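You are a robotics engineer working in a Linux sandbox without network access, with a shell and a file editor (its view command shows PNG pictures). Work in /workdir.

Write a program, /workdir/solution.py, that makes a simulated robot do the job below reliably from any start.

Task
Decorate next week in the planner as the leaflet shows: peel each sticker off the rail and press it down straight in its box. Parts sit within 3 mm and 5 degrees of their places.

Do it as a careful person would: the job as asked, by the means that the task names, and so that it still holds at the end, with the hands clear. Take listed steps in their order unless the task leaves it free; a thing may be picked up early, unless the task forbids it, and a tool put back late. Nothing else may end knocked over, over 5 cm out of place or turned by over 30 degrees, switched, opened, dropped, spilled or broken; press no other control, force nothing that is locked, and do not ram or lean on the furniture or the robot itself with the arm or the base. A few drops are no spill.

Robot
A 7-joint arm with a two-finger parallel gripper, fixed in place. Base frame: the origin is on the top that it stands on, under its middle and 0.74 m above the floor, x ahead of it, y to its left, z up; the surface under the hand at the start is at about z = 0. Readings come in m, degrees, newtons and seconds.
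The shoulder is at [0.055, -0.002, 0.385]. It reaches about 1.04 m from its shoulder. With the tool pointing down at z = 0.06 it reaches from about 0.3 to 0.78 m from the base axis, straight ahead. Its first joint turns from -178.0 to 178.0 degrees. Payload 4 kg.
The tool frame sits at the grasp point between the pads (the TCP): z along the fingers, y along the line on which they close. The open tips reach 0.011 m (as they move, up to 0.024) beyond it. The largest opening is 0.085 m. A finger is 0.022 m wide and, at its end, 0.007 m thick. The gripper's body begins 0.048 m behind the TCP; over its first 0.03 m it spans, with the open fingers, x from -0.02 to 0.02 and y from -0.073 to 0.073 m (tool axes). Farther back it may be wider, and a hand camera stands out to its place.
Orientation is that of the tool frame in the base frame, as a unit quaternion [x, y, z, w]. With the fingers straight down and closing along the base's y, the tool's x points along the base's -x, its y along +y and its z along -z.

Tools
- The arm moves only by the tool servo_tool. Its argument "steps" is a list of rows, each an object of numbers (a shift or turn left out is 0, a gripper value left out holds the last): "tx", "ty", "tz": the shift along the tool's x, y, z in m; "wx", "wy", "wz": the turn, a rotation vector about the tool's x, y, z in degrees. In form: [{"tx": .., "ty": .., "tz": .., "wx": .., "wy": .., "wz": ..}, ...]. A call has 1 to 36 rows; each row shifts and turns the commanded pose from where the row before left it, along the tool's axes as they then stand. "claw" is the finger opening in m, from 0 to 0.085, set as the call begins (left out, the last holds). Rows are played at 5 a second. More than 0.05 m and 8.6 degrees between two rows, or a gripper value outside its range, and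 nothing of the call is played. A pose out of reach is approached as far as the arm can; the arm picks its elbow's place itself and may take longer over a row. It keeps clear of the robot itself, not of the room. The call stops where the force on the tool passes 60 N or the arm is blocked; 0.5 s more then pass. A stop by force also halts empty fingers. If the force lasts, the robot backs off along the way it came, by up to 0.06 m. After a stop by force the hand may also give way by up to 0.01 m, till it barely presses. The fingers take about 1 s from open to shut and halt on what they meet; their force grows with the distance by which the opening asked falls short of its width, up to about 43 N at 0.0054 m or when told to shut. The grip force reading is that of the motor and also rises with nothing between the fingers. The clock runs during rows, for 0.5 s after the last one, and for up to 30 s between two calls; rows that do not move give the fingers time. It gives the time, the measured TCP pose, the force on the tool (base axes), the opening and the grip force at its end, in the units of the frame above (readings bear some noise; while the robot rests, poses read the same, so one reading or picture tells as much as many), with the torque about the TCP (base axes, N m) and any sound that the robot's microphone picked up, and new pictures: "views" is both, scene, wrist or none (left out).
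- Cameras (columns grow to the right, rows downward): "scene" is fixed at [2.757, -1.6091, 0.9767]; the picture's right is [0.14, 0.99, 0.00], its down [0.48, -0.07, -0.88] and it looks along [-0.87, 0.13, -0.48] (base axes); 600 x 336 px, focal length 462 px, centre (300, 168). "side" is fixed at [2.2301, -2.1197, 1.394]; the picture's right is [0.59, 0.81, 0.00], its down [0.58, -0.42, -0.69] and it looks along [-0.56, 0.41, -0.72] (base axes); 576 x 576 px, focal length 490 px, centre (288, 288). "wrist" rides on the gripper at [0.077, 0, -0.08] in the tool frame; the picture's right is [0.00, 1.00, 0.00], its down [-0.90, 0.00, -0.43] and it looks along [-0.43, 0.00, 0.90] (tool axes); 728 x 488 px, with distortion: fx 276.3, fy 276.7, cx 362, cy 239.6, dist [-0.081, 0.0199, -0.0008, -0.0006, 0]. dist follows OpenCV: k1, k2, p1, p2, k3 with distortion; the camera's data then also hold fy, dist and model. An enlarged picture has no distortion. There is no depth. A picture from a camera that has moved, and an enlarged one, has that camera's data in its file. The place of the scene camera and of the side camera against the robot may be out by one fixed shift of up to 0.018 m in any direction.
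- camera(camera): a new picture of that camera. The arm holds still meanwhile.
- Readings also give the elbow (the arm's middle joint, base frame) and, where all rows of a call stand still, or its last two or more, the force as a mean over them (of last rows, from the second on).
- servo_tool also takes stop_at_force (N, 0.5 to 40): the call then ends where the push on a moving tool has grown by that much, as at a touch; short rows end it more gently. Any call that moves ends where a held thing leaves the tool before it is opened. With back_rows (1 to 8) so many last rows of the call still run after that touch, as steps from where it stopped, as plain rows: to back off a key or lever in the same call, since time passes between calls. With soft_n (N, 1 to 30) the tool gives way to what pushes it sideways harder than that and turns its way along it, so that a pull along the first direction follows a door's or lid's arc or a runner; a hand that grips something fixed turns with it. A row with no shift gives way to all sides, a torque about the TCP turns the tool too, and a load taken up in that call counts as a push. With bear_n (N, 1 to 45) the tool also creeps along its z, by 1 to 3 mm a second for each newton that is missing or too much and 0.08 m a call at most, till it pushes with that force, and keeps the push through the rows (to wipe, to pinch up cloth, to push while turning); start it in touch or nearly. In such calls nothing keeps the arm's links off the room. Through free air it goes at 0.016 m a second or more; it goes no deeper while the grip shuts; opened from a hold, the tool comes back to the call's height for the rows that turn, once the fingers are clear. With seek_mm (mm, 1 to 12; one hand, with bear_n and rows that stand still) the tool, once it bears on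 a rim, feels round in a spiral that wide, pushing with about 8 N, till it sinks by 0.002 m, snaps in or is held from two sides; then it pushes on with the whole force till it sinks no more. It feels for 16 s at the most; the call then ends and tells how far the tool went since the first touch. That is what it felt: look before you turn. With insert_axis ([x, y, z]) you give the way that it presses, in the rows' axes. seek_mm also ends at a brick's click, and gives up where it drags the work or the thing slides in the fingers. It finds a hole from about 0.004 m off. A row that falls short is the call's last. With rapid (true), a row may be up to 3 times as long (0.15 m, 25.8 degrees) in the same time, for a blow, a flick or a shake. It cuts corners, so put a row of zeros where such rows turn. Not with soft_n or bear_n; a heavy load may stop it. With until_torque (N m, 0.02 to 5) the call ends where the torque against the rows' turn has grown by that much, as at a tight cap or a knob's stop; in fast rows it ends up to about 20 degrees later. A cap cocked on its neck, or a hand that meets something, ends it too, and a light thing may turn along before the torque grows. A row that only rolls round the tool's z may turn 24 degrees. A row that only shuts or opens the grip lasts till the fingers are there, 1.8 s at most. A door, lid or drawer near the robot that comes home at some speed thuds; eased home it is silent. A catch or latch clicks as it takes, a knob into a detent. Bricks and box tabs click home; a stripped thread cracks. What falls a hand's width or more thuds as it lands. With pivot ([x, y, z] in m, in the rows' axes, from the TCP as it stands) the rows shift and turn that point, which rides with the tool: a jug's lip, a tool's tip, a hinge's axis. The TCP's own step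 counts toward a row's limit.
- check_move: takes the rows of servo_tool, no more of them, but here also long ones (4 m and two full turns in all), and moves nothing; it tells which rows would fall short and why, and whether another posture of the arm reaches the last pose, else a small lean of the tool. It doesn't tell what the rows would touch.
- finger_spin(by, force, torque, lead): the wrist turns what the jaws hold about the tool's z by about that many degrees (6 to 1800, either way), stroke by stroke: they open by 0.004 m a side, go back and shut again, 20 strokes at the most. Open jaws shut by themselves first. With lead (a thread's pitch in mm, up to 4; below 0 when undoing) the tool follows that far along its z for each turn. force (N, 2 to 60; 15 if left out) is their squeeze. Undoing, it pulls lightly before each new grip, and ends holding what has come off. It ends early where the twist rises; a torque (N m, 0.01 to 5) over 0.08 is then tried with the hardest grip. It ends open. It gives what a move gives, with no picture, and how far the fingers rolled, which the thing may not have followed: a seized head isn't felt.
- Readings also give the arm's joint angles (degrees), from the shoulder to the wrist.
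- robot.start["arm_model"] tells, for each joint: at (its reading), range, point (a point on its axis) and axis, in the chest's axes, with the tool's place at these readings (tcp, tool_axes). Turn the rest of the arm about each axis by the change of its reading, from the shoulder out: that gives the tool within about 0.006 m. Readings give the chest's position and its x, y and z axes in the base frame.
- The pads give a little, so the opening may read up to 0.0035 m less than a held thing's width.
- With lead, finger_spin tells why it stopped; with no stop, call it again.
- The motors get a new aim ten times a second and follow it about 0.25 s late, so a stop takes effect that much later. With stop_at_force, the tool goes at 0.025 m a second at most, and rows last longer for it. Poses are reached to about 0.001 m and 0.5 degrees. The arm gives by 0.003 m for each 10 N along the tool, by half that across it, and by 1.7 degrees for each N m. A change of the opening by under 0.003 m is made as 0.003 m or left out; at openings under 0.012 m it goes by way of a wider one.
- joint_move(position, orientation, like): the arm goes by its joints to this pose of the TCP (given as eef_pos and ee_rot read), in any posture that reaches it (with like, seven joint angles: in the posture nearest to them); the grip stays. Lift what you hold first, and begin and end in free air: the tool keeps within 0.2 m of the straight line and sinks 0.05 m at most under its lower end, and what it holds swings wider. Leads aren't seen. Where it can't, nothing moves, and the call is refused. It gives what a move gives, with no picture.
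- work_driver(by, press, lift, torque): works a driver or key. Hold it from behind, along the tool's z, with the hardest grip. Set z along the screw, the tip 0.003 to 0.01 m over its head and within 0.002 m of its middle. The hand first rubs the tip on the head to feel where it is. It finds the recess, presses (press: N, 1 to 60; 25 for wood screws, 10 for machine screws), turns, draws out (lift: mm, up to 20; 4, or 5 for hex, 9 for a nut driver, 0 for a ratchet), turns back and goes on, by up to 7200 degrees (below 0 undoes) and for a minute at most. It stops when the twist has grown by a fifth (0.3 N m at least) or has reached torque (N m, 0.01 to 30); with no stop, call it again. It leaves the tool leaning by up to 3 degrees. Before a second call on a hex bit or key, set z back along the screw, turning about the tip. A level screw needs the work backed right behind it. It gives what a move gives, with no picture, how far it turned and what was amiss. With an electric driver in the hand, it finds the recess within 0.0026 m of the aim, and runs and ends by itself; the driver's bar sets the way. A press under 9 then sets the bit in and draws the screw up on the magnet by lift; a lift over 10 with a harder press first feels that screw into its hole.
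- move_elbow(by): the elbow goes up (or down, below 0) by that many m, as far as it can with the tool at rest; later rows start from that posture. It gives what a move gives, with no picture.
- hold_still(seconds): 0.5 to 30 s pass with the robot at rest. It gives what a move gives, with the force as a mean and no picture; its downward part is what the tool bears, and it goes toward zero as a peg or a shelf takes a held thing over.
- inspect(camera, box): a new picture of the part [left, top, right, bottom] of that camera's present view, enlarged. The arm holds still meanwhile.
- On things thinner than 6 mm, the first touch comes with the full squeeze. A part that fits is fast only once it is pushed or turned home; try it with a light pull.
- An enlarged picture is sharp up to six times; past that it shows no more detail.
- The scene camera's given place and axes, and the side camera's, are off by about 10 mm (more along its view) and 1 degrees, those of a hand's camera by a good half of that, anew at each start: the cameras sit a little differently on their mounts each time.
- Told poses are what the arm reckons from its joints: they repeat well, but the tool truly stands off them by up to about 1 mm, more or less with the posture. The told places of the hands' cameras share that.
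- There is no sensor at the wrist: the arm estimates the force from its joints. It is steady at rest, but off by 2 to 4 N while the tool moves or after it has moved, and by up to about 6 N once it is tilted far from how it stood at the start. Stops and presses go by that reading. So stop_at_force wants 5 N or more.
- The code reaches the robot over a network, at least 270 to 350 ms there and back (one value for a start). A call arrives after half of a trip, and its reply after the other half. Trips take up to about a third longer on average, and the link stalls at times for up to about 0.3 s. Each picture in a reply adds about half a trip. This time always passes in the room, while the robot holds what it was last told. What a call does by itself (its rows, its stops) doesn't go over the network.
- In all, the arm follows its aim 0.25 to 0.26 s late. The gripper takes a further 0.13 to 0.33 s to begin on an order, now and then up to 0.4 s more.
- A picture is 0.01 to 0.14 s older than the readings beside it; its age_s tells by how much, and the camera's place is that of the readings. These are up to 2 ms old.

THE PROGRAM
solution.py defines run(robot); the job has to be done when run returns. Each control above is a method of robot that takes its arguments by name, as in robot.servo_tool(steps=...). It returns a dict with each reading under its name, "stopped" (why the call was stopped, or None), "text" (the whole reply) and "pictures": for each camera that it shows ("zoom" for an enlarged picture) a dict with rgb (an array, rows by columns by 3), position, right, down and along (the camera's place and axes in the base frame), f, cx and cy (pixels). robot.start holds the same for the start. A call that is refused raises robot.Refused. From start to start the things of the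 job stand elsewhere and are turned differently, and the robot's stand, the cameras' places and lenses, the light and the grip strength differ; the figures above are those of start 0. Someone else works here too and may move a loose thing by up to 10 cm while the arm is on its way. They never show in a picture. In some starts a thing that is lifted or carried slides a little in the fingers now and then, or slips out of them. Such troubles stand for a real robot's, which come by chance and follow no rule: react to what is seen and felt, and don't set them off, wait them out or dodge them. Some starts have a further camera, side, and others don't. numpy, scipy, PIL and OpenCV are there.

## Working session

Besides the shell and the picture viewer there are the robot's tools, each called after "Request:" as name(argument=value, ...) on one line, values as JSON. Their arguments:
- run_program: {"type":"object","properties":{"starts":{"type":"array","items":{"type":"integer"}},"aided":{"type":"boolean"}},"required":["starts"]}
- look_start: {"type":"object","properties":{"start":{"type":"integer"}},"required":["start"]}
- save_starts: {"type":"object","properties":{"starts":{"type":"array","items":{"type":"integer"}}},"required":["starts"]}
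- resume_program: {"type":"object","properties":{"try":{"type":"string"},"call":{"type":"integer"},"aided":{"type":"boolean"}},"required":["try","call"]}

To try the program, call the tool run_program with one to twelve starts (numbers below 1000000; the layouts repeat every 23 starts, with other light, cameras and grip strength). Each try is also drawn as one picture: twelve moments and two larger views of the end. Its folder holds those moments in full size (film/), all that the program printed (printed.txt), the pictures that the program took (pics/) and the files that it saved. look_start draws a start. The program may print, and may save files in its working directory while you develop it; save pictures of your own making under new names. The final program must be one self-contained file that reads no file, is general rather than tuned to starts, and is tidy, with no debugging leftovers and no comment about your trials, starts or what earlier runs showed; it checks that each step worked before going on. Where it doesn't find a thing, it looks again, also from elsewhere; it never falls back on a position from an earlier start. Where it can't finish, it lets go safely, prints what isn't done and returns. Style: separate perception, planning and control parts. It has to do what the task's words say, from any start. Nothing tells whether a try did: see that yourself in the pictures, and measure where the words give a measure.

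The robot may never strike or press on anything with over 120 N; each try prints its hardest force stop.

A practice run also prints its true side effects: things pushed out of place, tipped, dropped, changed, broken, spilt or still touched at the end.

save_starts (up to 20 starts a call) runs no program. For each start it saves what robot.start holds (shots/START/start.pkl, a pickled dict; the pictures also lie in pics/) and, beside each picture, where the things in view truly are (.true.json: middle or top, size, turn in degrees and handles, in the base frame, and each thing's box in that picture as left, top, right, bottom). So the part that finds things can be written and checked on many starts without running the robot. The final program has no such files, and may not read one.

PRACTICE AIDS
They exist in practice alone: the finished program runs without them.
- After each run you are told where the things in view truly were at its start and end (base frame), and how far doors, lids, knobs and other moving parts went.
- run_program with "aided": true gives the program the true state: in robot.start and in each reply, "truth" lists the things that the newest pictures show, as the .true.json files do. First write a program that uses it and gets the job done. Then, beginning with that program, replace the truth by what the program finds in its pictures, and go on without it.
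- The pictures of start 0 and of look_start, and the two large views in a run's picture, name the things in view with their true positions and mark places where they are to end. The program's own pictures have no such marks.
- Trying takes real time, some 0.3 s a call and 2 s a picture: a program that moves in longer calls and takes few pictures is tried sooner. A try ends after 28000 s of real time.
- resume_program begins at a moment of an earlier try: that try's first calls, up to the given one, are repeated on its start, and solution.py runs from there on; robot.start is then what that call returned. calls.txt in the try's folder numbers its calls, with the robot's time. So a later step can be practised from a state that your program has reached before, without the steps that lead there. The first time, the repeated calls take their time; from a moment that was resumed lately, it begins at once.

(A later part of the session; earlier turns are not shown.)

```bash
cd /workdir; cat src/i_job.py
```

```text
DOWN = np.array([0.0, 0.0, -1.0])


def slanted(pose, heading, slant):
    """A downward direction, slanted toward a heading in the given frame."""
    return (pose @ turn("z", heading) @ turn("y", -slant))[:3, :3] @ DOWN


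class Job:
    SAFE_HEIGHT = 0.42
    GUARD_FORCE = 12.0
    SEAT_GIVE, DAB_GIVE = 0.0018, 0.006  # how far the arm gives: about 4 N and 12 N
    SEAT_FOLLOW = 0.004  # how much deeper it aims as the fingers open
    CORRECTION = 0.7  # the share of a seen error that the next try makes up for
    # Distances and angles from its box: for a sticker to be let go (try by try), what that may add, and when it is done.
    LET_GO, SETTLING, DONE = [(0.0015, 2.5), (0.0017, 2.8), (0.002, 3.2)], (0.0005, 1.0), (0.003, 5.0)

    def __init__(self, robot):
        self.hand = Hand(robot)
        self.failures = (Trouble, robot.Refused)
        self.start_views = [View(picture, None, self.hand.pose if name == "wrist" else None, self.hand.opening)
                            for name, picture in robot.start["pictures"].items()]
        self.page = self.rail = None
        self.pictured = {}  # the leaflet's faces by box
        self.on_rail, self.on_page = [], []
        self.results = {}  # by box: how far its sticker lies from it

    @property
    def filled(self):
        return [sticker.box for sticker in self.on_page]

    def room(self, without=None):
        return Room(self.hand.model, self.page, self.rail, [sticker for sticker in self.on_rail if sticker is not without])

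    def view_from(self, point, distance, direction, across=None, near=None, span=None):
        """Take the camera to see a point and look; None if the arm cannot."""
        room = self.room()
        posture = plan_view(room, self.hand.posture if near is None else near, point, distance, direction, across)
        if posture is None:
            return None
        try:
            self.hand.travel(room, posture)
        except Trouble:
            return None
        return self.hand.look() if span is None else self.hand.look(point, span)

    # -------------------------------------------------------------------------------------------- survey

    def search_spots(self):
        """Frames over which to look for the planner, the likeliest first."""
        if self.page is not None:
            yield from [self.page @ level(x, y, 0, yaw) for x, y, yaw in ((0, 0.04, 0), (0.1, 0, 20), (-0.1, 0, -20), (0, 0.1, 45))]
            return
        yield from likely_planners(self.start_views, 0.75)
        for heading in (0, 45, -45):  # look out from over the robot's own stand, as walls may be near
            ahead = turn("z", heading) @ shift(0.55, 0, PAGE_HEIGHT)
            yield from likely_planners([self.view_from(ahead[:3, 3], 0.6, slanted(ahead, 0, 25), ahead[:3, 1])], 0.6)

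    def overlooks(self):
        """Views from high above in which the planner is found."""
        self.hand.rise(self.SAFE_HEIGHT if self.page is None else 0.2)
        for spot in self.search_spots():
            view = self.view_from(spot[:3, 3], 0.5, DOWN, spot[:3, 0])
            page = view and spot_planner(view, spot[:2, 3], self.filled)
            if page is not None:
                self.page = flattened(page, PAGE_HEIGHT if self.page is None else self.page[2, 3])
                yield view

    def calibrate_camera(self):
        """Learn how the wrist camera sits from views of the pages from several sides."""
        for attempt in range(4):
            if next(self.overlooks(), None) is None:
                raise Trouble("the planner is not found")
            self.rail = self.page @ RAIL_FROM_PLANNER
            views = [self.view_from(self.page[:3, 3], 0.26, slanted(self.page, 144 * i + 18 * attempt, 25), (self.page @ turn("z", 45 * i))[:3, 0])
                     for i in range(5)]
            page = learn_mount(self.hand.mount, [view for view in views if view], self.page)
            if page is not None:
                self.page = page
                return
        raise Trouble("the views of the planner do not agree")

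    def get_bearings(self):
        """Find the planner and the rail anew, as they may have been moved."""
        for view in self.overlooks():
            guess = self.page @ RAIL_FROM_PLANNER
            rail = find_rail(view, guess)
            if rail is None:
                view = self.view_from(guess[:3, 3], 0.45, DOWN, guess[:3, 0])
                rail = view and find_rail(view, guess)
            if rail is not None:
                self.rail = rail
                break
        else:
            raise Trouble("the planner and the rail are not found")
        view = self.view_from(self.page[:3, 3], 0.3, DOWN, self.page[:3, 0])
        page = view and find_planner(view, self.page, self.filled)[0]
        if page is not None:
            self.page = flattened(page, self.page[2, 3])

    def study_leaflet(self, attempt):
        """Read the leaflet; each attempt begins from another side."""
        middle = flattened(self.rail @ shift(0, LEAFLET_BEHIND_RAIL), LEAFLET_MIDDLE_HEIGHT)
        sides = [(0.42, 90, 50), (0.5, 70, 35), (0.5, 110, 35), (0.55, 90, 20)]
        for distance, heading, slant in np.roll(sides, -attempt, 0):
            view = self.view_from(middle[:3, 3], distance, slanted(middle, heading, slant), middle[:3, 0])
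            face = view and find_leaflet(view, self.rail)
            pictured = None if face is None else read_leaflet(view, face)
            if pictured:
                self.pictured = pictured
                return
        raise Trouble("the leaflet cannot be read")

    def study_rail(self):
        """Find the stickers on the rail and their boxes; return whether the two match one to one."""
        wanted = {box: face for box, face in self.pictured.items() if box not in self.filled}
        found, left = [], list(wanted)
        for x, distance in ((-0.17, 0.32), (0.17, 0.32), (0.0, 0.4), (0.26, 0.28), (-0.26, 0.28)):
            view = self.view_from(apply(self.rail, (x, 0, 0)), distance, DOWN, self.rail[:3, 0])
            found += find_stickers(view, self.rail, found) if view else []
            left = assign_boxes(found, wanted)
            if not left:
                break
        self.on_rail = sorted(found, key=lambda sticker: sticker.place[0, 3])
        return not left and all(sticker.box for sticker in found)

    def survey(self):
        self.calibrate_camera()
        for attempt in range(3):
            self.get_bearings()
            self.study_leaflet(attempt)
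            if self.study_rail():
                return

    # ------------------------------------------------------------------------------------------ one sticker

    def peel(self, sticker, tried):
        """Pinch a sticker's end and roll it off the rail; return the plan for it."""
        hand, seat = self.hand, self.rail @ sticker.place
        plan = plan_sticker(self.room(without=sticker), hand.posture, seat, self.page @ sticker.box.place,
                            plans_for(sticker.size, holds_for(sticker.size, tried)))
        if plan is None:
            raise Trouble("the arm has no way to carry it")
        hold, tilt = plan.hold, plan.pick_tilt
        tried.append(hold)
        view = self.view_from(seat[:3, 3], 0.2, DOWN, near=plan.posture, span=0.11)
        source, look = find_on_rail(view, self.rail, sticker) if view else (None, None)
        if source is None:
            raise Trouble("it is not where it was on the rail")
        sticker.look = look
        before = hold.before(source, tilt)
        hand.travel(self.room(), plan.posture)
        try:
            for pose in (shift(z=0.05) @ before, before):
                hand.move([pose], 0.01, stop_at_force=self.GUARD_FORCE, claw=hold.opening(tilt))
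                if not is_on_rail(hand.look(), source, sticker):
                    raise Trouble("it has moved")
            hand.move([hold.pose(source, tilt)], 0.005, stop_at_force=self.GUARD_FORCE)
            hand.grip(0.0)
            if hand.opening > 0.003:
                raise Trouble("the fingers do not shut on it")
        except self.failures:
            hand.grip(hold.opening(tilt))
            hand.move([shift(z=max(hand.pose[2, 3] - before[2, 3], 0)) @ before, shift(z=0.05) @ before], 0.01)
            raise
        try:
            self.roll_up(hold, source, tilt, 0.025)
        except self.failures:
            hand.rise(0.18)
        if not hand.holds:
            raise Trouble("the fingers are empty")
        self.on_rail.remove(sticker)
        return plan

    def roll_up(self, hold, place, tilt, height):
        """Roll a held sticker off what it lies on."""
        path = hold.rolling(place, tilt) + hold.seating(place, tilt)
        self.hand.move([pose for pose in path[::-1] if pose[2, 3] > self.hand.pose[2, 3]] + [hold.hanging(place, tilt, height)], 0.006)

    def track(self, view, sticker):
        """The planner's frame in a view from near a sticker's box."""
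        page = track_planner(view, self.page, self.filled + [sticker.box])
        if page is None:
            raise Trouble("the planner is not where it was")
        self.page = flattened(page, self.page[2, 3])
        return page

    def measure(self, sticker, part=everything):
        """Look how a sticker lies against its box."""
        view = self.hand.look()
        error = offset_in_box(view, self.track(view, sticker), sticker, self.filled, part)
        if error is None:
            raise Trouble("it is not seen in its box")
        return error

    def let_go(self, sticker, hold, place, tilt, bounds):
        """Seat the sticker and part the fingers in two steps, for as long as it stays within the bounds; return
        how it lies. Pushing on as they open keeps the sticker from springing up."""
        seat = hold.pose(place, tilt)
        self.hand.press([seat], seat, self.SEAT_GIVE)
        for opening, sink in ((hold.LOOSE, self.SEAT_FOLLOW), (hold.PARTED, -self.SEAT_FOLLOW)):
            self.hand.grip(opening, sink)
            error = self.measure(sticker, hold.lying)
            if not within(error, bounds):
                break
        return error

    def take_back(self, hold, place, tilt):
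        """Shut the fingers on a sticker's end again, if they have parted."""
        if self.hand.opening > hold.LOOSE / 2:
            self.hand.move([hold.pose(place, tilt, up=0.0015)], 0.004)
            self.hand.grip(0.0)

    def lay(self, sticker, plan, all_bounds):
        """Roll the held sticker into its box, and again till it lies within the bounds of that try; then draw
        the fingers off it. If it never lies well, they keep it."""
        hand, hold, tilt = self.hand, plan.hold, plan.lay_tilt
        hand.move([hold.hanging(self.page @ sticker.box.place, tilt, 0.08)], 0.045)
        self.track(hand.look(), sticker)
        place = self.page @ sticker.box.place @ inverse(hold.slack(plan.pick_tilt))
        hand.move([hold.hanging(place, tilt, 0.006)] + hold.rolling(place, tilt)[:1])
        try:
            hand.move(hold.rolling(place, tilt) + hold.seating(place, tilt), 0.006)
            for bounds in all_bounds:
                error, settled = self.measure(sticker, hold.lying), np.add(bounds, self.SETTLING)
                if within(error, bounds) and within(error := self.let_go(sticker, hold, place, tilt, settled), settled):
                    break
                better = inverse(self.page) @ place @ inverse(between(np.eye(4), error, self.CORRECTION)) @ hold.outward(-hold.CREEP)
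                self.take_back(hold, place, tilt)
                if not hand.holds:
                    raise Trouble("it has left the fingers")
                hand.move(hold.seating(place, tilt)[::-1] + hold.rolling(place, tilt)[:3:-1], 0.003)
                self.track(hand.look(), sticker)
                place = self.page @ better
                hand.move(hold.rolling(place, tilt)[4:] + hold.seating(place, tilt), 0.004)
            else:
                raise Trouble("it does not stay in its box")
        except self.failures:
            self.take_back(hold, place, tilt)
            self.roll_up(hold, place, tilt, 0.08)
            raise
        away, above = hold.leaving(place, tilt)
        hand.move([hold.pose(place, tilt), away], 0.003)
        hand.move([above])

    def put_in_box(self, sticker, plan):
        """Lay the held sticker, starting over while it is still in the fingers. The last try lets it go however it lies."""
        for attempt, all_bounds in enumerate([self.LET_GO] * 3 + [self.LET_GO + [(1.0, 180.0)]]):
            try:
                if attempt:
                    plan = self.return_to_box(sticker, plan)
                self.lay(sticker, plan, all_bounds)
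            except self.failures as trouble:
                print(f"{sticker.box.name}: {trouble}")
            self.hand.grip(0.0)
            if not self.hand.holds:
                return
        raise Trouble(f"the sticker for {sticker.box.name} stays in the fingers")

    def return_to_box(self, sticker, former):
        """Find the planner anew and bring the held sticker over its box; return the plan for laying it."""
        self.get_bearings()
        room = self.room()
        plans = [(cost, plan) for cost, plan in plans_for(sticker.size, [(0.0, former.hold)]) if plan.pick_tilt == former.pick_tilt]
        plan = plan_sticker(room, self.hand.posture, None, self.page @ sticker.box.place, plans)
        if plan is None:
            raise Trouble("the arm has no way to lay it")
        self.hand.travel(room, plan.posture)
        return plan

    def press_down(self, sticker, hold):
        """Press each piece of the lying sticker with the shut fingers, and see where it ends."""
        hand, room = self.hand, self.room()
        posture = plan_dabs(room, hand.posture, hold, self.page @ sticker.box.place)
        if posture is None:
            raise Trouble("the arm cannot press it")
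        hand.travel(room, posture)
        lookout, error = hand.aim, self.measure(sticker)
        dabs = [dab_pose(lookout[:3, :3], point) for point in apply(self.page @ sticker.box.place @ error, hold.dab_points())]
        hand.move([shift(z=0.02) @ dabs[0], shift(z=0.005) @ dabs[0]])
        hand.press([], dabs[0], self.DAB_GIVE, 0.013)  # briskly, so that it lies flat before its glue takes
        for last, dab in zip(dabs, dabs[1:]):
            hand.press([shift(z=0.005) @ last, shift(z=0.005) @ dab], dab, self.DAB_GIVE)
        hand.move([dabs[-1], shift(z=0.02) @ dabs[-1], lookout])
        self.results[sticker.box] = self.measure(sticker)

    def make_fast(self, sticker, hold):
        for attempt in range(3):
            try:
                if attempt:
                    self.get_bearings()
                return self.press_down(sticker, hold)
            except self.failures as trouble:
                print(f"{sticker.box.name}: {trouble}")

    # ------------------------------------------------------------------------------------------- all stickers

    def decorate(self):
        """Do the tall stickers first, as they are in the way of the fingers that take the wide ones."""
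        self.survey()
        failed, tried = dict.fromkeys(self.pictured, 0), {box: [] for box in self.pictured}
        while waiting := [sticker for sticker in self.on_rail if sticker.box and failed[sticker.box] < 4]:
            sticker = min(waiting, key=lambda sticker: failed[sticker.box] + 1.5 * (sticker.size == WIDE))
            try:
                plan = self.peel(sticker, tried[sticker.box])
            except self.failures as trouble:
                print(f"{sticker.box.name}: {trouble}")
                failed[sticker.box] += 1
                self.get_bearings()
                self.study_rail()
                continue
            self.put_in_box(sticker, plan)
            self.on_page.append(sticker)
            self.make_fast(sticker, plan.hold)

    def stand_clear(self):
        self.hand.grip(0.04)
        self.hand.rise(0.25)

    def report(self):
        undone = [box.name for box in self.pictured if box not in self.results or not within(self.results[box], self.DONE)]
        if not self.pictured:
            print("Not done: no sticker is placed.")
        else:
            print("Not done: " + ", ".join(undone) if undone else f"Done: all {len(self.pictured)} stickers are in their boxes.")


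def run(robot):
    job = Job(robot)
    for step in (job.decorate, job.stand_clear):
        try:
            step()
        except job.failures as trouble:
            print("Stopped:", trouble)
    job.report()
```

```bash
cd /workdir; cat src/a_head.py src/b_things.py src/c_view.py
```

```text
"""Decorate the planner as the leaflet shows.

The file has four parts: geometry and what is known of the things, perception (pictures to places),
planning (places to tool poses) and control (moves, checks and the job itself).
All lengths are in metres, all angles in degrees unless a name says otherwise.
"""
import itertools
from contextlib import suppress
from dataclasses import dataclass

import cv2
import numpy as np
from scipy.optimize import least_squares, linear_sum_assignment
from scipy.spatial.transform import Rotation


# ======================================================================================================
# Geometry
# ======================================================================================================

def frame(rotation, origin=(0.0, 0.0, 0.0)):
    pose = np.eye(4)
    pose[:3, :3] = rotation
    pose[:3, 3] = origin
    return pose


def shift(x=0.0, y=0.0, z=0.0):
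    return frame(np.eye(3), (x, y, z))


def turn(axis, degrees):
    i, j = {"x": (1, 2), "y": (2, 0), "z": (0, 1)}[axis]
    cos, sin = np.cos(np.radians(degrees)), np.sin(np.radians(degrees))
    pose = np.eye(4)
    pose[i, i], pose[i, j], pose[j, i], pose[j, j] = cos, -sin, sin, cos
    return pose


def level(x, y, z, yaw):
    return shift(x, y, z) @ turn("z", yaw)


def nudge(values):
    """A frame from a shift and a rotation vector (radians)."""
    return frame(Rotation.from_rotvec(values[3:6]).as_matrix(), values[:3])


def inverse(pose):
    return frame(pose[:3, :3].T, -pose[:3, :3].T @ pose[:3, 3])


def apply(pose, points):
    return np.asarray(points, float) @ pose[:3, :3].T + pose[:3, 3]


def yaw_of(pose):
    return float(np.degrees(np.arctan2(pose[1, 0], pose[0, 0])))


def apart(a, b):
    """Distance and angle between two frames."""
    angle = Rotation.from_matrix(a[:3, :3].T @ b[:3, :3]).magnitude()
    return float(np.linalg.norm(a[:3, 3] - b[:3, 3])), float(np.degrees(angle))


def within(error, bounds):
    """Whether a small frame stays within a (distance, angle) of no change at all."""
    return bool(np.all(np.less(apart(np.eye(4), error), bounds)))


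def flattened(pose, height):
    return level(*pose[:2, 3], height, yaw_of(pose))


def between(a, b, share):
    rotation = Rotation.from_matrix(a[:3, :3].T @ b[:3, :3]).as_rotvec() * share
    return frame(a[:3, :3] @ Rotation.from_rotvec(rotation).as_matrix(), a[:3, 3] + (b[:3, 3] - a[:3, 3]) * share)


def subdivide(start, goals, step, angle):
    """Poses along straight lines through the goals, at most a step and an angle apart."""
    poses = []
    for goal in goals:
        distance, rotation = apart(start, goal)
        count = max(1, int(np.ceil(max(distance / step, rotation / angle))))
        poses += [between(start, goal, (i + 1) / count) for i in range(count)]
        start = goal
    return poses


def inside(points, size):
    """Which points lie over a rectangle of this size around the origin."""
    return (np.abs(points[..., :2]) < np.divide(size, 2)).all(-1)


def plane_grid(half_x, half_y, pitch):
    """Points of the plane z = 0 around its origin, laid out as the pixels of an upright picture."""
    columns, rows = round(half_x / pitch), round(half_y / pitch)
    x, y = np.meshgrid(np.arange(-columns, columns + 1) * pitch, np.arange(rows, -rows - 1, -1) * pitch)
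    return np.stack([x, y, np.zeros_like(x)], -1)


# ======================================================================================================
# What is known of the things
# ======================================================================================================

# The planner's frame lies on the open pages, at the middle of the spiral, with y toward the headings.
PAGE_HEIGHT = 0.020
PAGES_HALF = (0.187, 0.113)
SPIRAL_HALF_WIDTH, SPIRAL_RISE = 0.016, 0.018
MAT_HALF_LENGTH = 0.36
COLUMNS = (-0.1645, -0.1240, -0.0835, -0.0430, 0.0430, 0.0835, 0.1240, 0.1645)
HEADINGS = ("NOTES", "MON", "TUE", "WED", "THU", "FRI", "SAT", "SUN")
ROWS = (0.0643, 0.0103, -0.0437)
STRIP_ROW = -0.0899
TALL, WIDE, SMALL = (0.038, 0.048), (0.078, 0.032), (0.038, 0.032)

# The rail's frame lies on its top, at the middle of its front edge. The planner lies loose before it.
RAIL_FROM_PLANNER = shift(0.0, 0.160, 0.059)
RAIL_HALF_LENGTH, RAIL_DEPTH = 0.345, 0.04

# The leaflet's frame lies on its face, at the middle of the pictured planner.
LEAFLET_LEAN, LEAFLET_MIDDLE_HEIGHT, LEAFLET_SCALE = 60.0, 0.128, 1.037
LEAFLET_BEHIND_RAIL = 0.22

# The fingers' shut ends lie this far beyond the TCP.
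TIP_REACH = 0.024
PAD_HALF_WIDTH = 0.011


@dataclass(frozen=True)
class Box:
    name: str
    x: float
    y: float
    size: tuple

    @property
    def place(self):
        return shift(self.x, self.y)

    @property
    def outline(self):
        """Half the width and height of the printed outline."""
        return self.size[0] / 2 + (0.00065 if self.size == WIDE else 0.0004), self.size[1] / 2 + 0.0003

    def covers(self, points, margin=0.0):
        return inside(points - (self.x, self.y, 0), np.add(self.size, 2 * margin))


@dataclass(eq=False)
class Sticker:
    size: tuple
    place: np.ndarray  # where it sits, in the rail's frame
    look: np.ndarray  # its face, with white paper as the measure of brightness
    box: Box = None


BOXES = [Box(f"{heading} row {row + 1}", x, y, TALL)
         for heading, x in zip(HEADINGS, COLUMNS) for row, y in enumerate(ROWS)]
BOXES += [Box(f"{HEADINGS[i]}-{HEADINGS[i + 1]} strip", (COLUMNS[i] + COLUMNS[i + 1]) / 2, STRIP_ROW, WIDE) for i in (1, 4, 6)]
BOXES += [Box("WED strip", COLUMNS[3], STRIP_ROW, SMALL)]


def gripper_blocks(opening):
    """The gripper as convex blocks, each given by its corners in the tool frame."""
    g = opening / 2
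    sections = [  # per block: (z, half size in x, inner y, outer y) at its two ends
        [(TIP_REACH, 0.011, g, g + 0.0068), (-0.014, 0.011, g, g + 0.0068)],
        [(0.020, 0.0075, g, g + 0.0125), (-0.022, 0.0135, g, g + 0.016)],
        [(-0.012, 0.0195, g, g + 0.012), (-0.070, 0.0195, 0.0, g / 3 + 0.022)],
        [(-0.018, 0.0135, g + 0.010, g + 0.031), (-0.066, 0.0135, 0.02, g / 2 + 0.064)],
        [(-0.066, 0.0135, 0.0, g / 3 + 0.064), (-0.077, 0.0135, 0.0, g / 3 + 0.063)],
        [(-0.077, 0.0195, 0.0, 0.058), (-0.095, 0.0195, 0.0, 0.04)],
    ]
    return [np.array([(sx * half, side * y, z) for z, half, inner, outer in ends for sx in (-1, 1) for y in (inner, outer)])
            for ends in sections for side in (-1, 1)]


# ======================================================================================================
# Perception
# ======================================================================================================

class Mount:
    """How the wrist camera truly sits against its told place."""

    def __init__(self):
        self.values = np.zeros(6)

    @property
    def error(self):
        return nudge(self.values)


class View:
    """A picture that can be read at points in space."""

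    def __init__(self, picture, mount=None, tool=None, opening=0.0):
        self.rgb = np.asarray(picture["rgb"], np.float32)
        u, _, vt = np.linalg.svd(np.column_stack([picture["right"], picture["down"], picture["along"]]))
        self.told = frame(u @ vt, picture["position"])
        self.focal = np.array([picture["f"], picture.get("fy", picture["f"])], float)
        self.centre = np.array([picture["cx"], picture["cy"]], float)
        self.distortion = np.array(picture.get("dist", np.zeros(5)), float)
        self.mount = mount or Mount()
        self.tool = tool
        self.clear = self._clear_of_gripper(opening)

    @property
    def pose(self):
        return self.told @ self.mount.error

    def pixels(self, points):
        local = apply(inverse(self.pose), points)
        depth = np.maximum(local[..., 2], 1e-3)
        x, y = np.clip(local[..., 0] / depth, -4, 4), np.clip(local[..., 1] / depth, -4, 4)
        k1, k2, p1, p2, k3 = self.distortion
        r2 = x * x + y * y
        gain = 1 + r2 * (k1 + r2 * (k2 + r2 * k3))
        bent = np.stack([x * gain + 2 * p1 * x * y + p2 * (r2 + 2 * x * x),
                         y * gain + p1 * (r2 + 2 * y * y) + 2 * p2 * x * y], -1)
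        return np.where(local[..., 2:] > 1e-3, bent * self.focal + self.centre, -1e4)

    def read(self, points):
        """Colours at a 2D array of points, and whether the picture shows each point."""
        uv = self.pixels(points).astype(np.float32)
        return (cv2.remap(self.rgb, uv, None, cv2.INTER_LINEAR, borderMode=cv2.BORDER_REPLICATE),
                cv2.remap(self.clear, uv, None, cv2.INTER_NEAREST) > 0)

    def pixel_size(self, points):
        return np.linalg.norm(np.asarray(points) - self.pose[:3, 3], axis=-1) / self.focal[0]

    def slant_pixel_size(self, points):
        """How far a pixel stretches over a level surface at these points."""
        rays = np.asarray(points) - self.pose[:3, 3]
        return self.pixel_size(points) * np.linalg.norm(rays, axis=-1) / np.abs(rays[..., 2])

    def _clear_of_gripper(self, opening):
        """The gripper hides what its pads may cover, and what looks black where the rest of it may be."""
        def widened(mask, share):
            size = 2 * round(self.focal[0] * share) + 1
            return cv2.dilate(mask.astype(np.uint8), np.ones((size, size), np.uint8))

        def outline(blocks):
            mask = np.zeros(self.rgb.shape[:2], np.uint8)
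            for block in blocks:
                uv = self.pixels(apply(self.tool, np.linspace(block[:, None], block[None], 9).reshape(-1, 3)))
                uv = uv[np.linalg.norm(uv - self.centre, axis=1) < 3 * self.focal[0]]  # not what is beside or behind the lens
                if len(uv):
                    cv2.fillConvexPoly(mask, cv2.convexHull(np.round(uv).astype(np.int32)), 1)
            return widened(mask, 0.015 if self.mount.values.any() else 0.05)

        hidden = np.zeros(self.rgb.shape[:2], np.uint8)
        if self.tool is not None:
            blocks = gripper_blocks(opening)
            black = cv2.blur(self.rgb, (3, 3)).max(-1) < 0.36 * np.percentile(self.rgb, 97)
            hidden = outline(blocks[:2]) | outline(blocks) & widened(black, 0.007)
        hidden[:2], hidden[-2:], hidden[:, :2], hidden[:, -2:] = 1, 1, 1, 1
        return 1 - hidden
```

```bash
cd /workdir; cat src/e_find.py
```

```text
def guess_planner(view, around, reach):
    """(score, frame) of the likeliest planner on its mat; the frame may be half a turn out."""
    planes = turned(shift(*around, PAGE_HEIGHT), range(0, 180, 6))
    return mat_pattern(0.012, (MAT_HALF_LENGTH - 0.03, PAGES_HALF[1] - 0.01)).find(view, planes, (reach, reach), 0.4)


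def likely_planners(views, least_score):
    """Frames of what looks like the planner in front of the robot, the likeliest first."""
    guesses = [guess_planner(view, (0.4, 0.0), 0.7) for view in views if view]
    return [guess for score, guess in sorted(guesses, key=lambda item: -item[0]) if score > least_score]


def find_planner(view, guess, filled, reach=0.05, yaws=range(-6, 7)):
    """The planner's frame near a guess, with the marks that show it, or (None, None)."""
    score, page = grid_pattern(filled).find(view, turned(guess, yaws), (reach, reach), 0.2)
    return fit_page(view, page, filled) if score > 0.55 else (None, None)


def spot_planner(view, around, filled):
    """The planner's frame wherever a view from above shows it, or None."""
    _, guess = guess_planner(view, around, 0.36)
    return find_planner(view, guess, filled, 0.05, [*range(-8, 9), *range(172, 189)])[0]


def track_planner(view, page, filled):
    """The planner's frame as a near view shows it, or None unless it lies about where it did."""
    def sharp(points):
        points = apply(page, points)
        return view.read(points)[1] & (view.slant_pixel_size(points) < 0.0014)

    _, rough = mat_pattern(0.004, np.add(PAGES_HALF, (0.05, 0.024)), filled).find(view, [page], (0.11, 0.11), 0.1)
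    score, near = grid_pattern(filled, 0.001, sharp).find(view, turned(page, range(-3, 4)), (0.016, 0.016), 0.5)
    if score < 0.45 or apart(rough, page)[0] > 0.025:
        return None
    fitted, _ = fit_page(view, near, filled, (0.002, 0.0015))
    return near if fitted is None and score > 0.7 else fitted


def calibrate(all_marks, page):
    """The mount's error and the planner's frame that best explain several views, and the misfit in metres."""
    def unpack(values):
        own = [nudge(part) for part in values[10:].reshape(-1, 6)]
        return nudge(values[:6]), level(*values[6:10]), own

    def misfit(values):
        error, planner, own = unpack(values)
        misses = [marks.misses(planner @ drift, error) / marks.spread for marks, drift in zip(all_marks, own)]
        drifts = values[10:].reshape(-1, 6) / ([0.0004] * 3 + [0.001] * 3)
        priors = [values[:6] / ([0.005] * 3 + [0.01] * 3), [(values[8] - PAGE_HEIGHT) / 0.0006], drifts.ravel()]
        return np.concatenate(misses + priors)

    start = np.r_[np.zeros(6), page[:2, 3], PAGE_HEIGHT, yaw_of(page), np.zeros(6 * len(all_marks))]
    scale = np.where(np.arange(len(start)) == 9, 0.1, 0.001)
    fit = least_squares(misfit, least_squares(misfit, start, x_scale=scale).x, x_scale=scale, loss="soft_l1")
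    return fit.x[:6], unpack(fit.x)[1], float(np.abs(fit.x[10:].reshape(-1, 6)[:, :3]).max())


def learn_mount(mount, views, page):
    """Set the mount's error from views of the empty pages; return the planner's frame, or None if they disagree.
    Each round reads the views better than the one before."""
    for rounds_done in range(3):
        all_marks = [marks for view in views if (marks := find_planner(view, page, [])[1])]
        if len(all_marks) < 3:
            break
        mount.values, page, misfit = calibrate(all_marks, page)
        if rounds_done and len(all_marks) > 3 and misfit < 0.002:
            return page
    mount.values = np.zeros(6)
    return None


LOOK_PITCH, LOOK_WHITE = 0.00025, 200.0
LEAST_SIGHT, SIGHT_FOR_TURN = 40e-6, 220e-6  # areas of a sticker that tell its place, and its turn too


def read_face(view, place, size, white):
    """A sticker's face in the view, scaled so that the given white reads as LOOK_WHITE."""
    rgb, shown = view.read(apply(place, plane_grid(size[0] / 2, size[1] / 2, LOOK_PITCH)))
    return rgb * (LOOK_WHITE / white), bool(shown.all())


def rail_pattern(pitch, part, describe):
    """The rail's white bar against the darker things around it; part(x, y) tells what of it to go by."""
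    grid = plane_grid(RAIL_HALF_LENGTH + 0.03, RAIL_DEPTH / 2 + 0.015, pitch)
    bar = (np.abs(grid[..., :2]) < (RAIL_HALF_LENGTH, RAIL_DEPTH / 2)).all(-1, keepdims=True)
    rgb = np.where(bar, (210, 210, 210), (130, 130, 130)).astype(np.float32)
    return Pattern(cv2.GaussianBlur(rgb, (0, 0), 0.8), part(np.abs(grid[..., 0]), grid[..., 1]), pitch, describe)


def find_rail(view, guess):
    """The rail's frame near a guess, or None unless the view shows both of its ends."""
    whole_bar = rail_pattern(0.004, lambda x, y: x >= 0, whiteness)
    far_edge = rail_pattern(0.001, lambda x, y: y > 0.011, whiter)
    far_corners = rail_pattern(0.001, lambda x, y: (y > 0.011) & (x > RAIL_HALF_LENGTH - 0.03), whiter)
    middle = guess @ shift(0, RAIL_DEPTH / 2)
    for pattern, yaws, reach, least_share, least_score in ((whole_bar, range(-20, 21), (0.13, 0.12), 0.6, 0.33),
                                                           (far_edge, np.arange(-2, 2.1, 0.2), (0.002, 0.012), 0.4, 0.6),
                                                           (far_corners, [0], (0.25, 0.001), 0.8, 0.62)):
        score, middle = pattern.find(view, turned(middle, yaws), reach, least_share)
        if score < least_score:
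            return None
    return middle @ shift(0, -RAIL_DEPTH / 2)


def rail_white(view, place):
    """The colour of the bare rail behind a sticker."""
    rgb, _ = view.read(apply(place @ shift(0, 0.030), plane_grid(0.015, 0.001, 0.001)))
    return np.maximum(np.median(rgb, (0, 1)), 1)


def fit_outline(view, guess, size, reach):
    """The frame near a guess at which a rectangle of this size lies best on colour edges."""
    def best(planes, reach, pitch):
        w, h = round(size[0] / 2 / pitch), round(size[1] / 2 / pitch)
        upright, across = np.zeros((2, 2 * h + 1, 2 * w + 1), np.float32)
        upright[:, [0, -1]], across[[0, -1]] = 1, 1
        grid, found = plane_grid(size[0] / 2 + reach, size[1] / 2 + reach, pitch), []
        for plane in planes:
            rgb, shown = view.read(apply(plane, grid))
            rise, run = (np.sqrt(np.linalg.norm(part, axis=-1)) * shown
                         for part in np.gradient(cv2.GaussianBlur(tone(rgb), (0, 0), 1.0), axis=(0, 1)))
            scores = (cv2.matchTemplate(run.astype(np.float32), upright, cv2.TM_CCORR)
                      + cv2.matchTemplate(rise.astype(np.float32), across, cv2.TM_CCORR))
            row, column = np.unravel_index(np.argmax(scores), scores.shape)
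            x, y = column - (scores.shape[1] - 1) / 2, (scores.shape[0] - 1) / 2 - row
            found.append((scores[row, column], plane @ shift(x * pitch, y * pitch)))
        return max(found, key=lambda item: item[0])[1]

    rough = best(turned(guess, np.arange(-6, 6.1, 1.5)), reach, 0.0005)
    return best(turned(rough, np.arange(-1.2, 1.3, 0.3)), 0.001, 0.0002)


def taken_spans(view, rail):
    """(middle, width) of the stretches of the rail that a sticker may take up: those where the rail is not white,
    and those that stand out white over its edge, as glare bleaches a pale sticker."""
    strip = plane_grid(RAIL_HALF_LENGTH - 0.005, 0.002, 0.001)
    (back, front, over, _), shown = zip(*(view.read(apply(rail @ shift(0, y), strip)) for y in (RAIL_DEPTH - 0.006, 0.010, -0.007, -0.022)))
    shown, bare = np.all(shown, (0, 1)), cv2.blur(tone(back), (15, 5)).mean(0)
    front, over = (np.linalg.norm(tone(rgb) - bare, axis=-1).mean(0) for rgb in (front, over))
    spans = []
    for taken in (front > 0.14, (front > 0.14) | (over < 0.2)):
        taken = cv2.morphologyEx(np.pad(taken & shown, 9).astype(np.uint8), cv2.MORPH_CLOSE, np.ones(9, np.uint8)).ravel()
        spans += [(strip[0, first:last, 0].mean(), (last - first) * 0.001) for first, last in np.flatnonzero(np.diff(taken)).reshape(-1, 2) - 8
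                  if shown[max(first - 3, 0):last + 3].all()]
    return spans


def find_stickers(view, rail, known):
    """The stickers on the part of the rail that the view shows, but for those already known."""
    stickers = []
    for x, width in sorted(taken_spans(view, rail), key=lambda span: min(abs(span[1] - size[0]) for size in (TALL, WIDE))):
        size = min((TALL, WIDE), key=lambda size: abs(size[0] - width))
        if abs(size[0] - width) > 0.009 or any(abs(x - other.place[0, 3]) < (size[0] + other.size[0]) / 2 for other in known + stickers):
            continue
        place = fit_outline(view, rail @ shift(x, 0.003), size, 0.006)
        look, whole = read_face(view, place, size, rail_white(view, place))
        if whole:
            stickers.append(Sticker(size, inverse(rail) @ place, look))
    return stickers


def likeness(a, b):
    """How well the designs of two faces agree, from -1 to 1, allowing for a small shift."""
    a, b = (cv2.GaussianBlur(tone(look), (0, 0), 4) for look in (a, b))
    return float(cv2.matchTemplate(a, b[14:-14, 14:-14], cv2.TM_CCOEFF_NORMED).max())


def find_on_rail(view, rail, sticker):
    """The sticker's frame and face near its known place on the rail, or (None, None)."""
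    place = fit_outline(view, rail @ sticker.place, sticker.size, 0.006)
    look, whole = read_face(view, place, sticker.size, rail_white(view, place))
    return (place, look) if whole and likeness(look, sticker.look) > 0.35 else (None, None)


class Face:
    """A sticker on white paper, to be read like a view at points of its own frame."""

    def __init__(self, sticker, blur):
        rgb = np.pad(sticker.look, ((24, 24), (24, 24), (0, 0)), constant_values=LOOK_WHITE)
        self.rgb = cv2.GaussianBlur(rgb.astype(np.float32), (0, 0), blur / LOOK_PITCH)

    def read(self, points):
        uv = (points[..., :2] * (1, -1) / LOOK_PITCH + (np.array(self.rgb.shape[1::-1]) - 1) / 2).astype(np.float32)
        return cv2.remap(self.rgb, uv, None, cv2.INTER_LINEAR, borderMode=cv2.BORDER_REPLICATE), np.ones(uv.shape[:2], bool)


def match_face(view, place, sticker, part, searches):
    """Find a sticker near a place, going by part(points) of that place as far as the view shows it, in searches
    of (pitch, yaws, reach). Return the score, its frame against the place, and the area of it that is in sight."""
    score, offset = Pattern.HIDDEN, np.eye(4)
    for pitch, yaws, reach in searches:
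        grid = plane_grid(*(np.divide(sticker.size, 2) + 0.004), pitch)
        rgb, shown = view.read(apply(place, grid))
        mask = shown & part(grid)
        area = (mask & inside(grid, sticker.size)).sum() * pitch ** 2
        if area < LEAST_SIGHT:
            return Pattern.HIDDEN, np.eye(4), area
        face = Face(sticker, 0.5 * max(view.pixel_size(place[:3, 3]), pitch))
        planes = turned(inverse(offset), yaws if area > SIGHT_FOR_TURN else [0])
        score, place_on_face = Pattern(rgb, mask, pitch, tone).find(face, planes, (reach, reach))
        offset = inverse(place_on_face)
    return score, offset, area


def is_on_rail(view, place, sticker):
    """Whether what the fingers leave in sight of a sticker agrees with its sitting at this place."""
    def over_white(points):
        return inside(points, sticker.size) | (points[..., 1] > 0)

    score, _, area = match_face(view, place, sticker, over_white, [(0.001, [0], 0.003)])
    return score > 0.4 or area < SIGHT_FOR_TURN


def offset_in_box(view, page, sticker, filled, part):
    """The frame of a sticker on the page against its box, going by part(points) of the box; None if it is not there.
    A sticker that the gripper hides is taken to lie true."""
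    def in_question(points):
        return part(points) & ~covered(apply(sticker.box.place, points), set(filled) - {sticker.box}, 0.002)

    searches = (0.001, range(-12, 13, 2), 0.012), (LOOK_PITCH, np.arange(-2, 2.1, 0.4), 0.0015)
    score, offset, _ = match_face(view, page @ sticker.box.place, sticker, in_question, searches)
    return offset if score > 0.5 or score == Pattern.HIDDEN else None


def colour_gap(a, b):
    """How unlike two faces are in colour and in coarse design."""
    def coarse(look):
        return tone(cv2.resize(look[8:-8, 8:-8], (3, 3), interpolation=cv2.INTER_AREA))

    return float(np.linalg.norm(coarse(a) - coarse(b), axis=-1).mean())


def leaflet_pattern(pitch):
    """The pictured planner's mauve cover around its two white pages."""
    fine = plane_grid(0.205, 0.135, pitch)
    points = fine / LEAFLET_SCALE
    x, y = np.abs(points[..., 0]), np.abs(points[..., 1])
    rgb = np.full(fine.shape, (178, 178, 172), np.float32)
    rgb[(x < 0.1915) & (y < 0.12)] = (160, 122, 138)
    rgb[(x > 0.009) & (x < PAGES_HALF[0]) & (y < PAGES_HALF[1])] = (180, 186, 194)
    mask = (x < 0.022) | (x > 0.185) | (y > 0.107) | (points[..., 1] > 0.09)
    return Pattern(cv2.GaussianBlur(rgb, (0, 0), 0.6), mask, pitch, tone)


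def find_leaflet(view, rail):
    """The frame of the leaflet behind the rail, or None."""
    def leaning(foot, yaws, depths):
        return [foot @ turn("z", yaw) @ shift(0, depth) @ turn("x", LEAFLET_LEAN) for yaw in yaws for depth in depths]

    face = rail @ shift(0, LEAFLET_BEHIND_RAIL)
    stages = [(0.007, np.arange(-40, 41, 8), np.arange(-0.2, 0.23, 0.025), (0.3, 0.014)),
              (0.004, np.arange(-9, 10, 3), np.arange(-0.032, 0.033, 0.008), (0.024, 0.008)),
              (0.002, np.arange(-2, 3), np.arange(-0.008, 0.009, 0.004), (0.008, 0.004))]
    for pitch, yaws, depths, reach in stages:
        foot = level(*face[:2, 3], LEAFLET_MIDDLE_HEIGHT, yaw_of(face))
        score, face = leaflet_pattern(pitch).find(view, leaning(foot, yaws, depths), reach, 0.55)
    return face if score > 0.6 else None


def read_leaflet(view, face):
    """The faces that the leaflet shows, by box, or None if the view misses part of it."""
    face = face @ np.diag([LEAFLET_SCALE, LEAFLET_SCALE, 1, 1])
    looks = {}
    for box in BOXES:
        looks[box], whole = read_face(view, face @ box.place, box.size, LOOK_WHITE)
        if not whole:
            return None
    insides = {box: cv2.GaussianBlur(look[16:-16, 16:-16], (0, 0), 4) for box, look in looks.items()}
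    means = {box: inside.mean((0, 1)) for box, inside in insides.items()}
    usual = tone(np.median(list(means.values()), 0))
    unusual = [np.percentile(np.linalg.norm(tone(insides[box]) - usual, axis=-1), 70) for box in BOXES]
    empty = [box for box, amount in zip(BOXES, unusual) if amount < min(0.08 + 2 * np.median(unusual), 0.17)]
    if not empty:
        return None
    pictured = {}
    for box in BOXES:
        if box not in empty:
            nearest = sorted(empty, key=lambda other: np.hypot(other.x - box.x, other.y - box.y))[:3]
            pictured[box] = looks[box] * (LOOK_WHITE / np.mean([means[other] for other in nearest], 0))
    return pictured


def assign_boxes(stickers, pictured):
    """Give each sticker the box in which the leaflet shows it; return the boxes left without one."""
    def match(sticker, box):
        return likeness(sticker.look, pictured[box]) - colour_gap(sticker.look, pictured[box]) if sticker.size == box.size else -9.0

    boxes = list(pictured)
    matches = np.array([[match(sticker, box) for box in boxes] for sticker in stickers]).reshape(len(stickers), len(boxes))
    for sticker in stickers:
        sticker.box = None
    for i, j in zip(*linear_sum_assignment(matches, maximize=True)):
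        if matches[i, j] > 0.12:
            stickers[i].box = boxes[j]
    return [box for box in boxes if all(sticker.box != box for sticker in stickers)]
```

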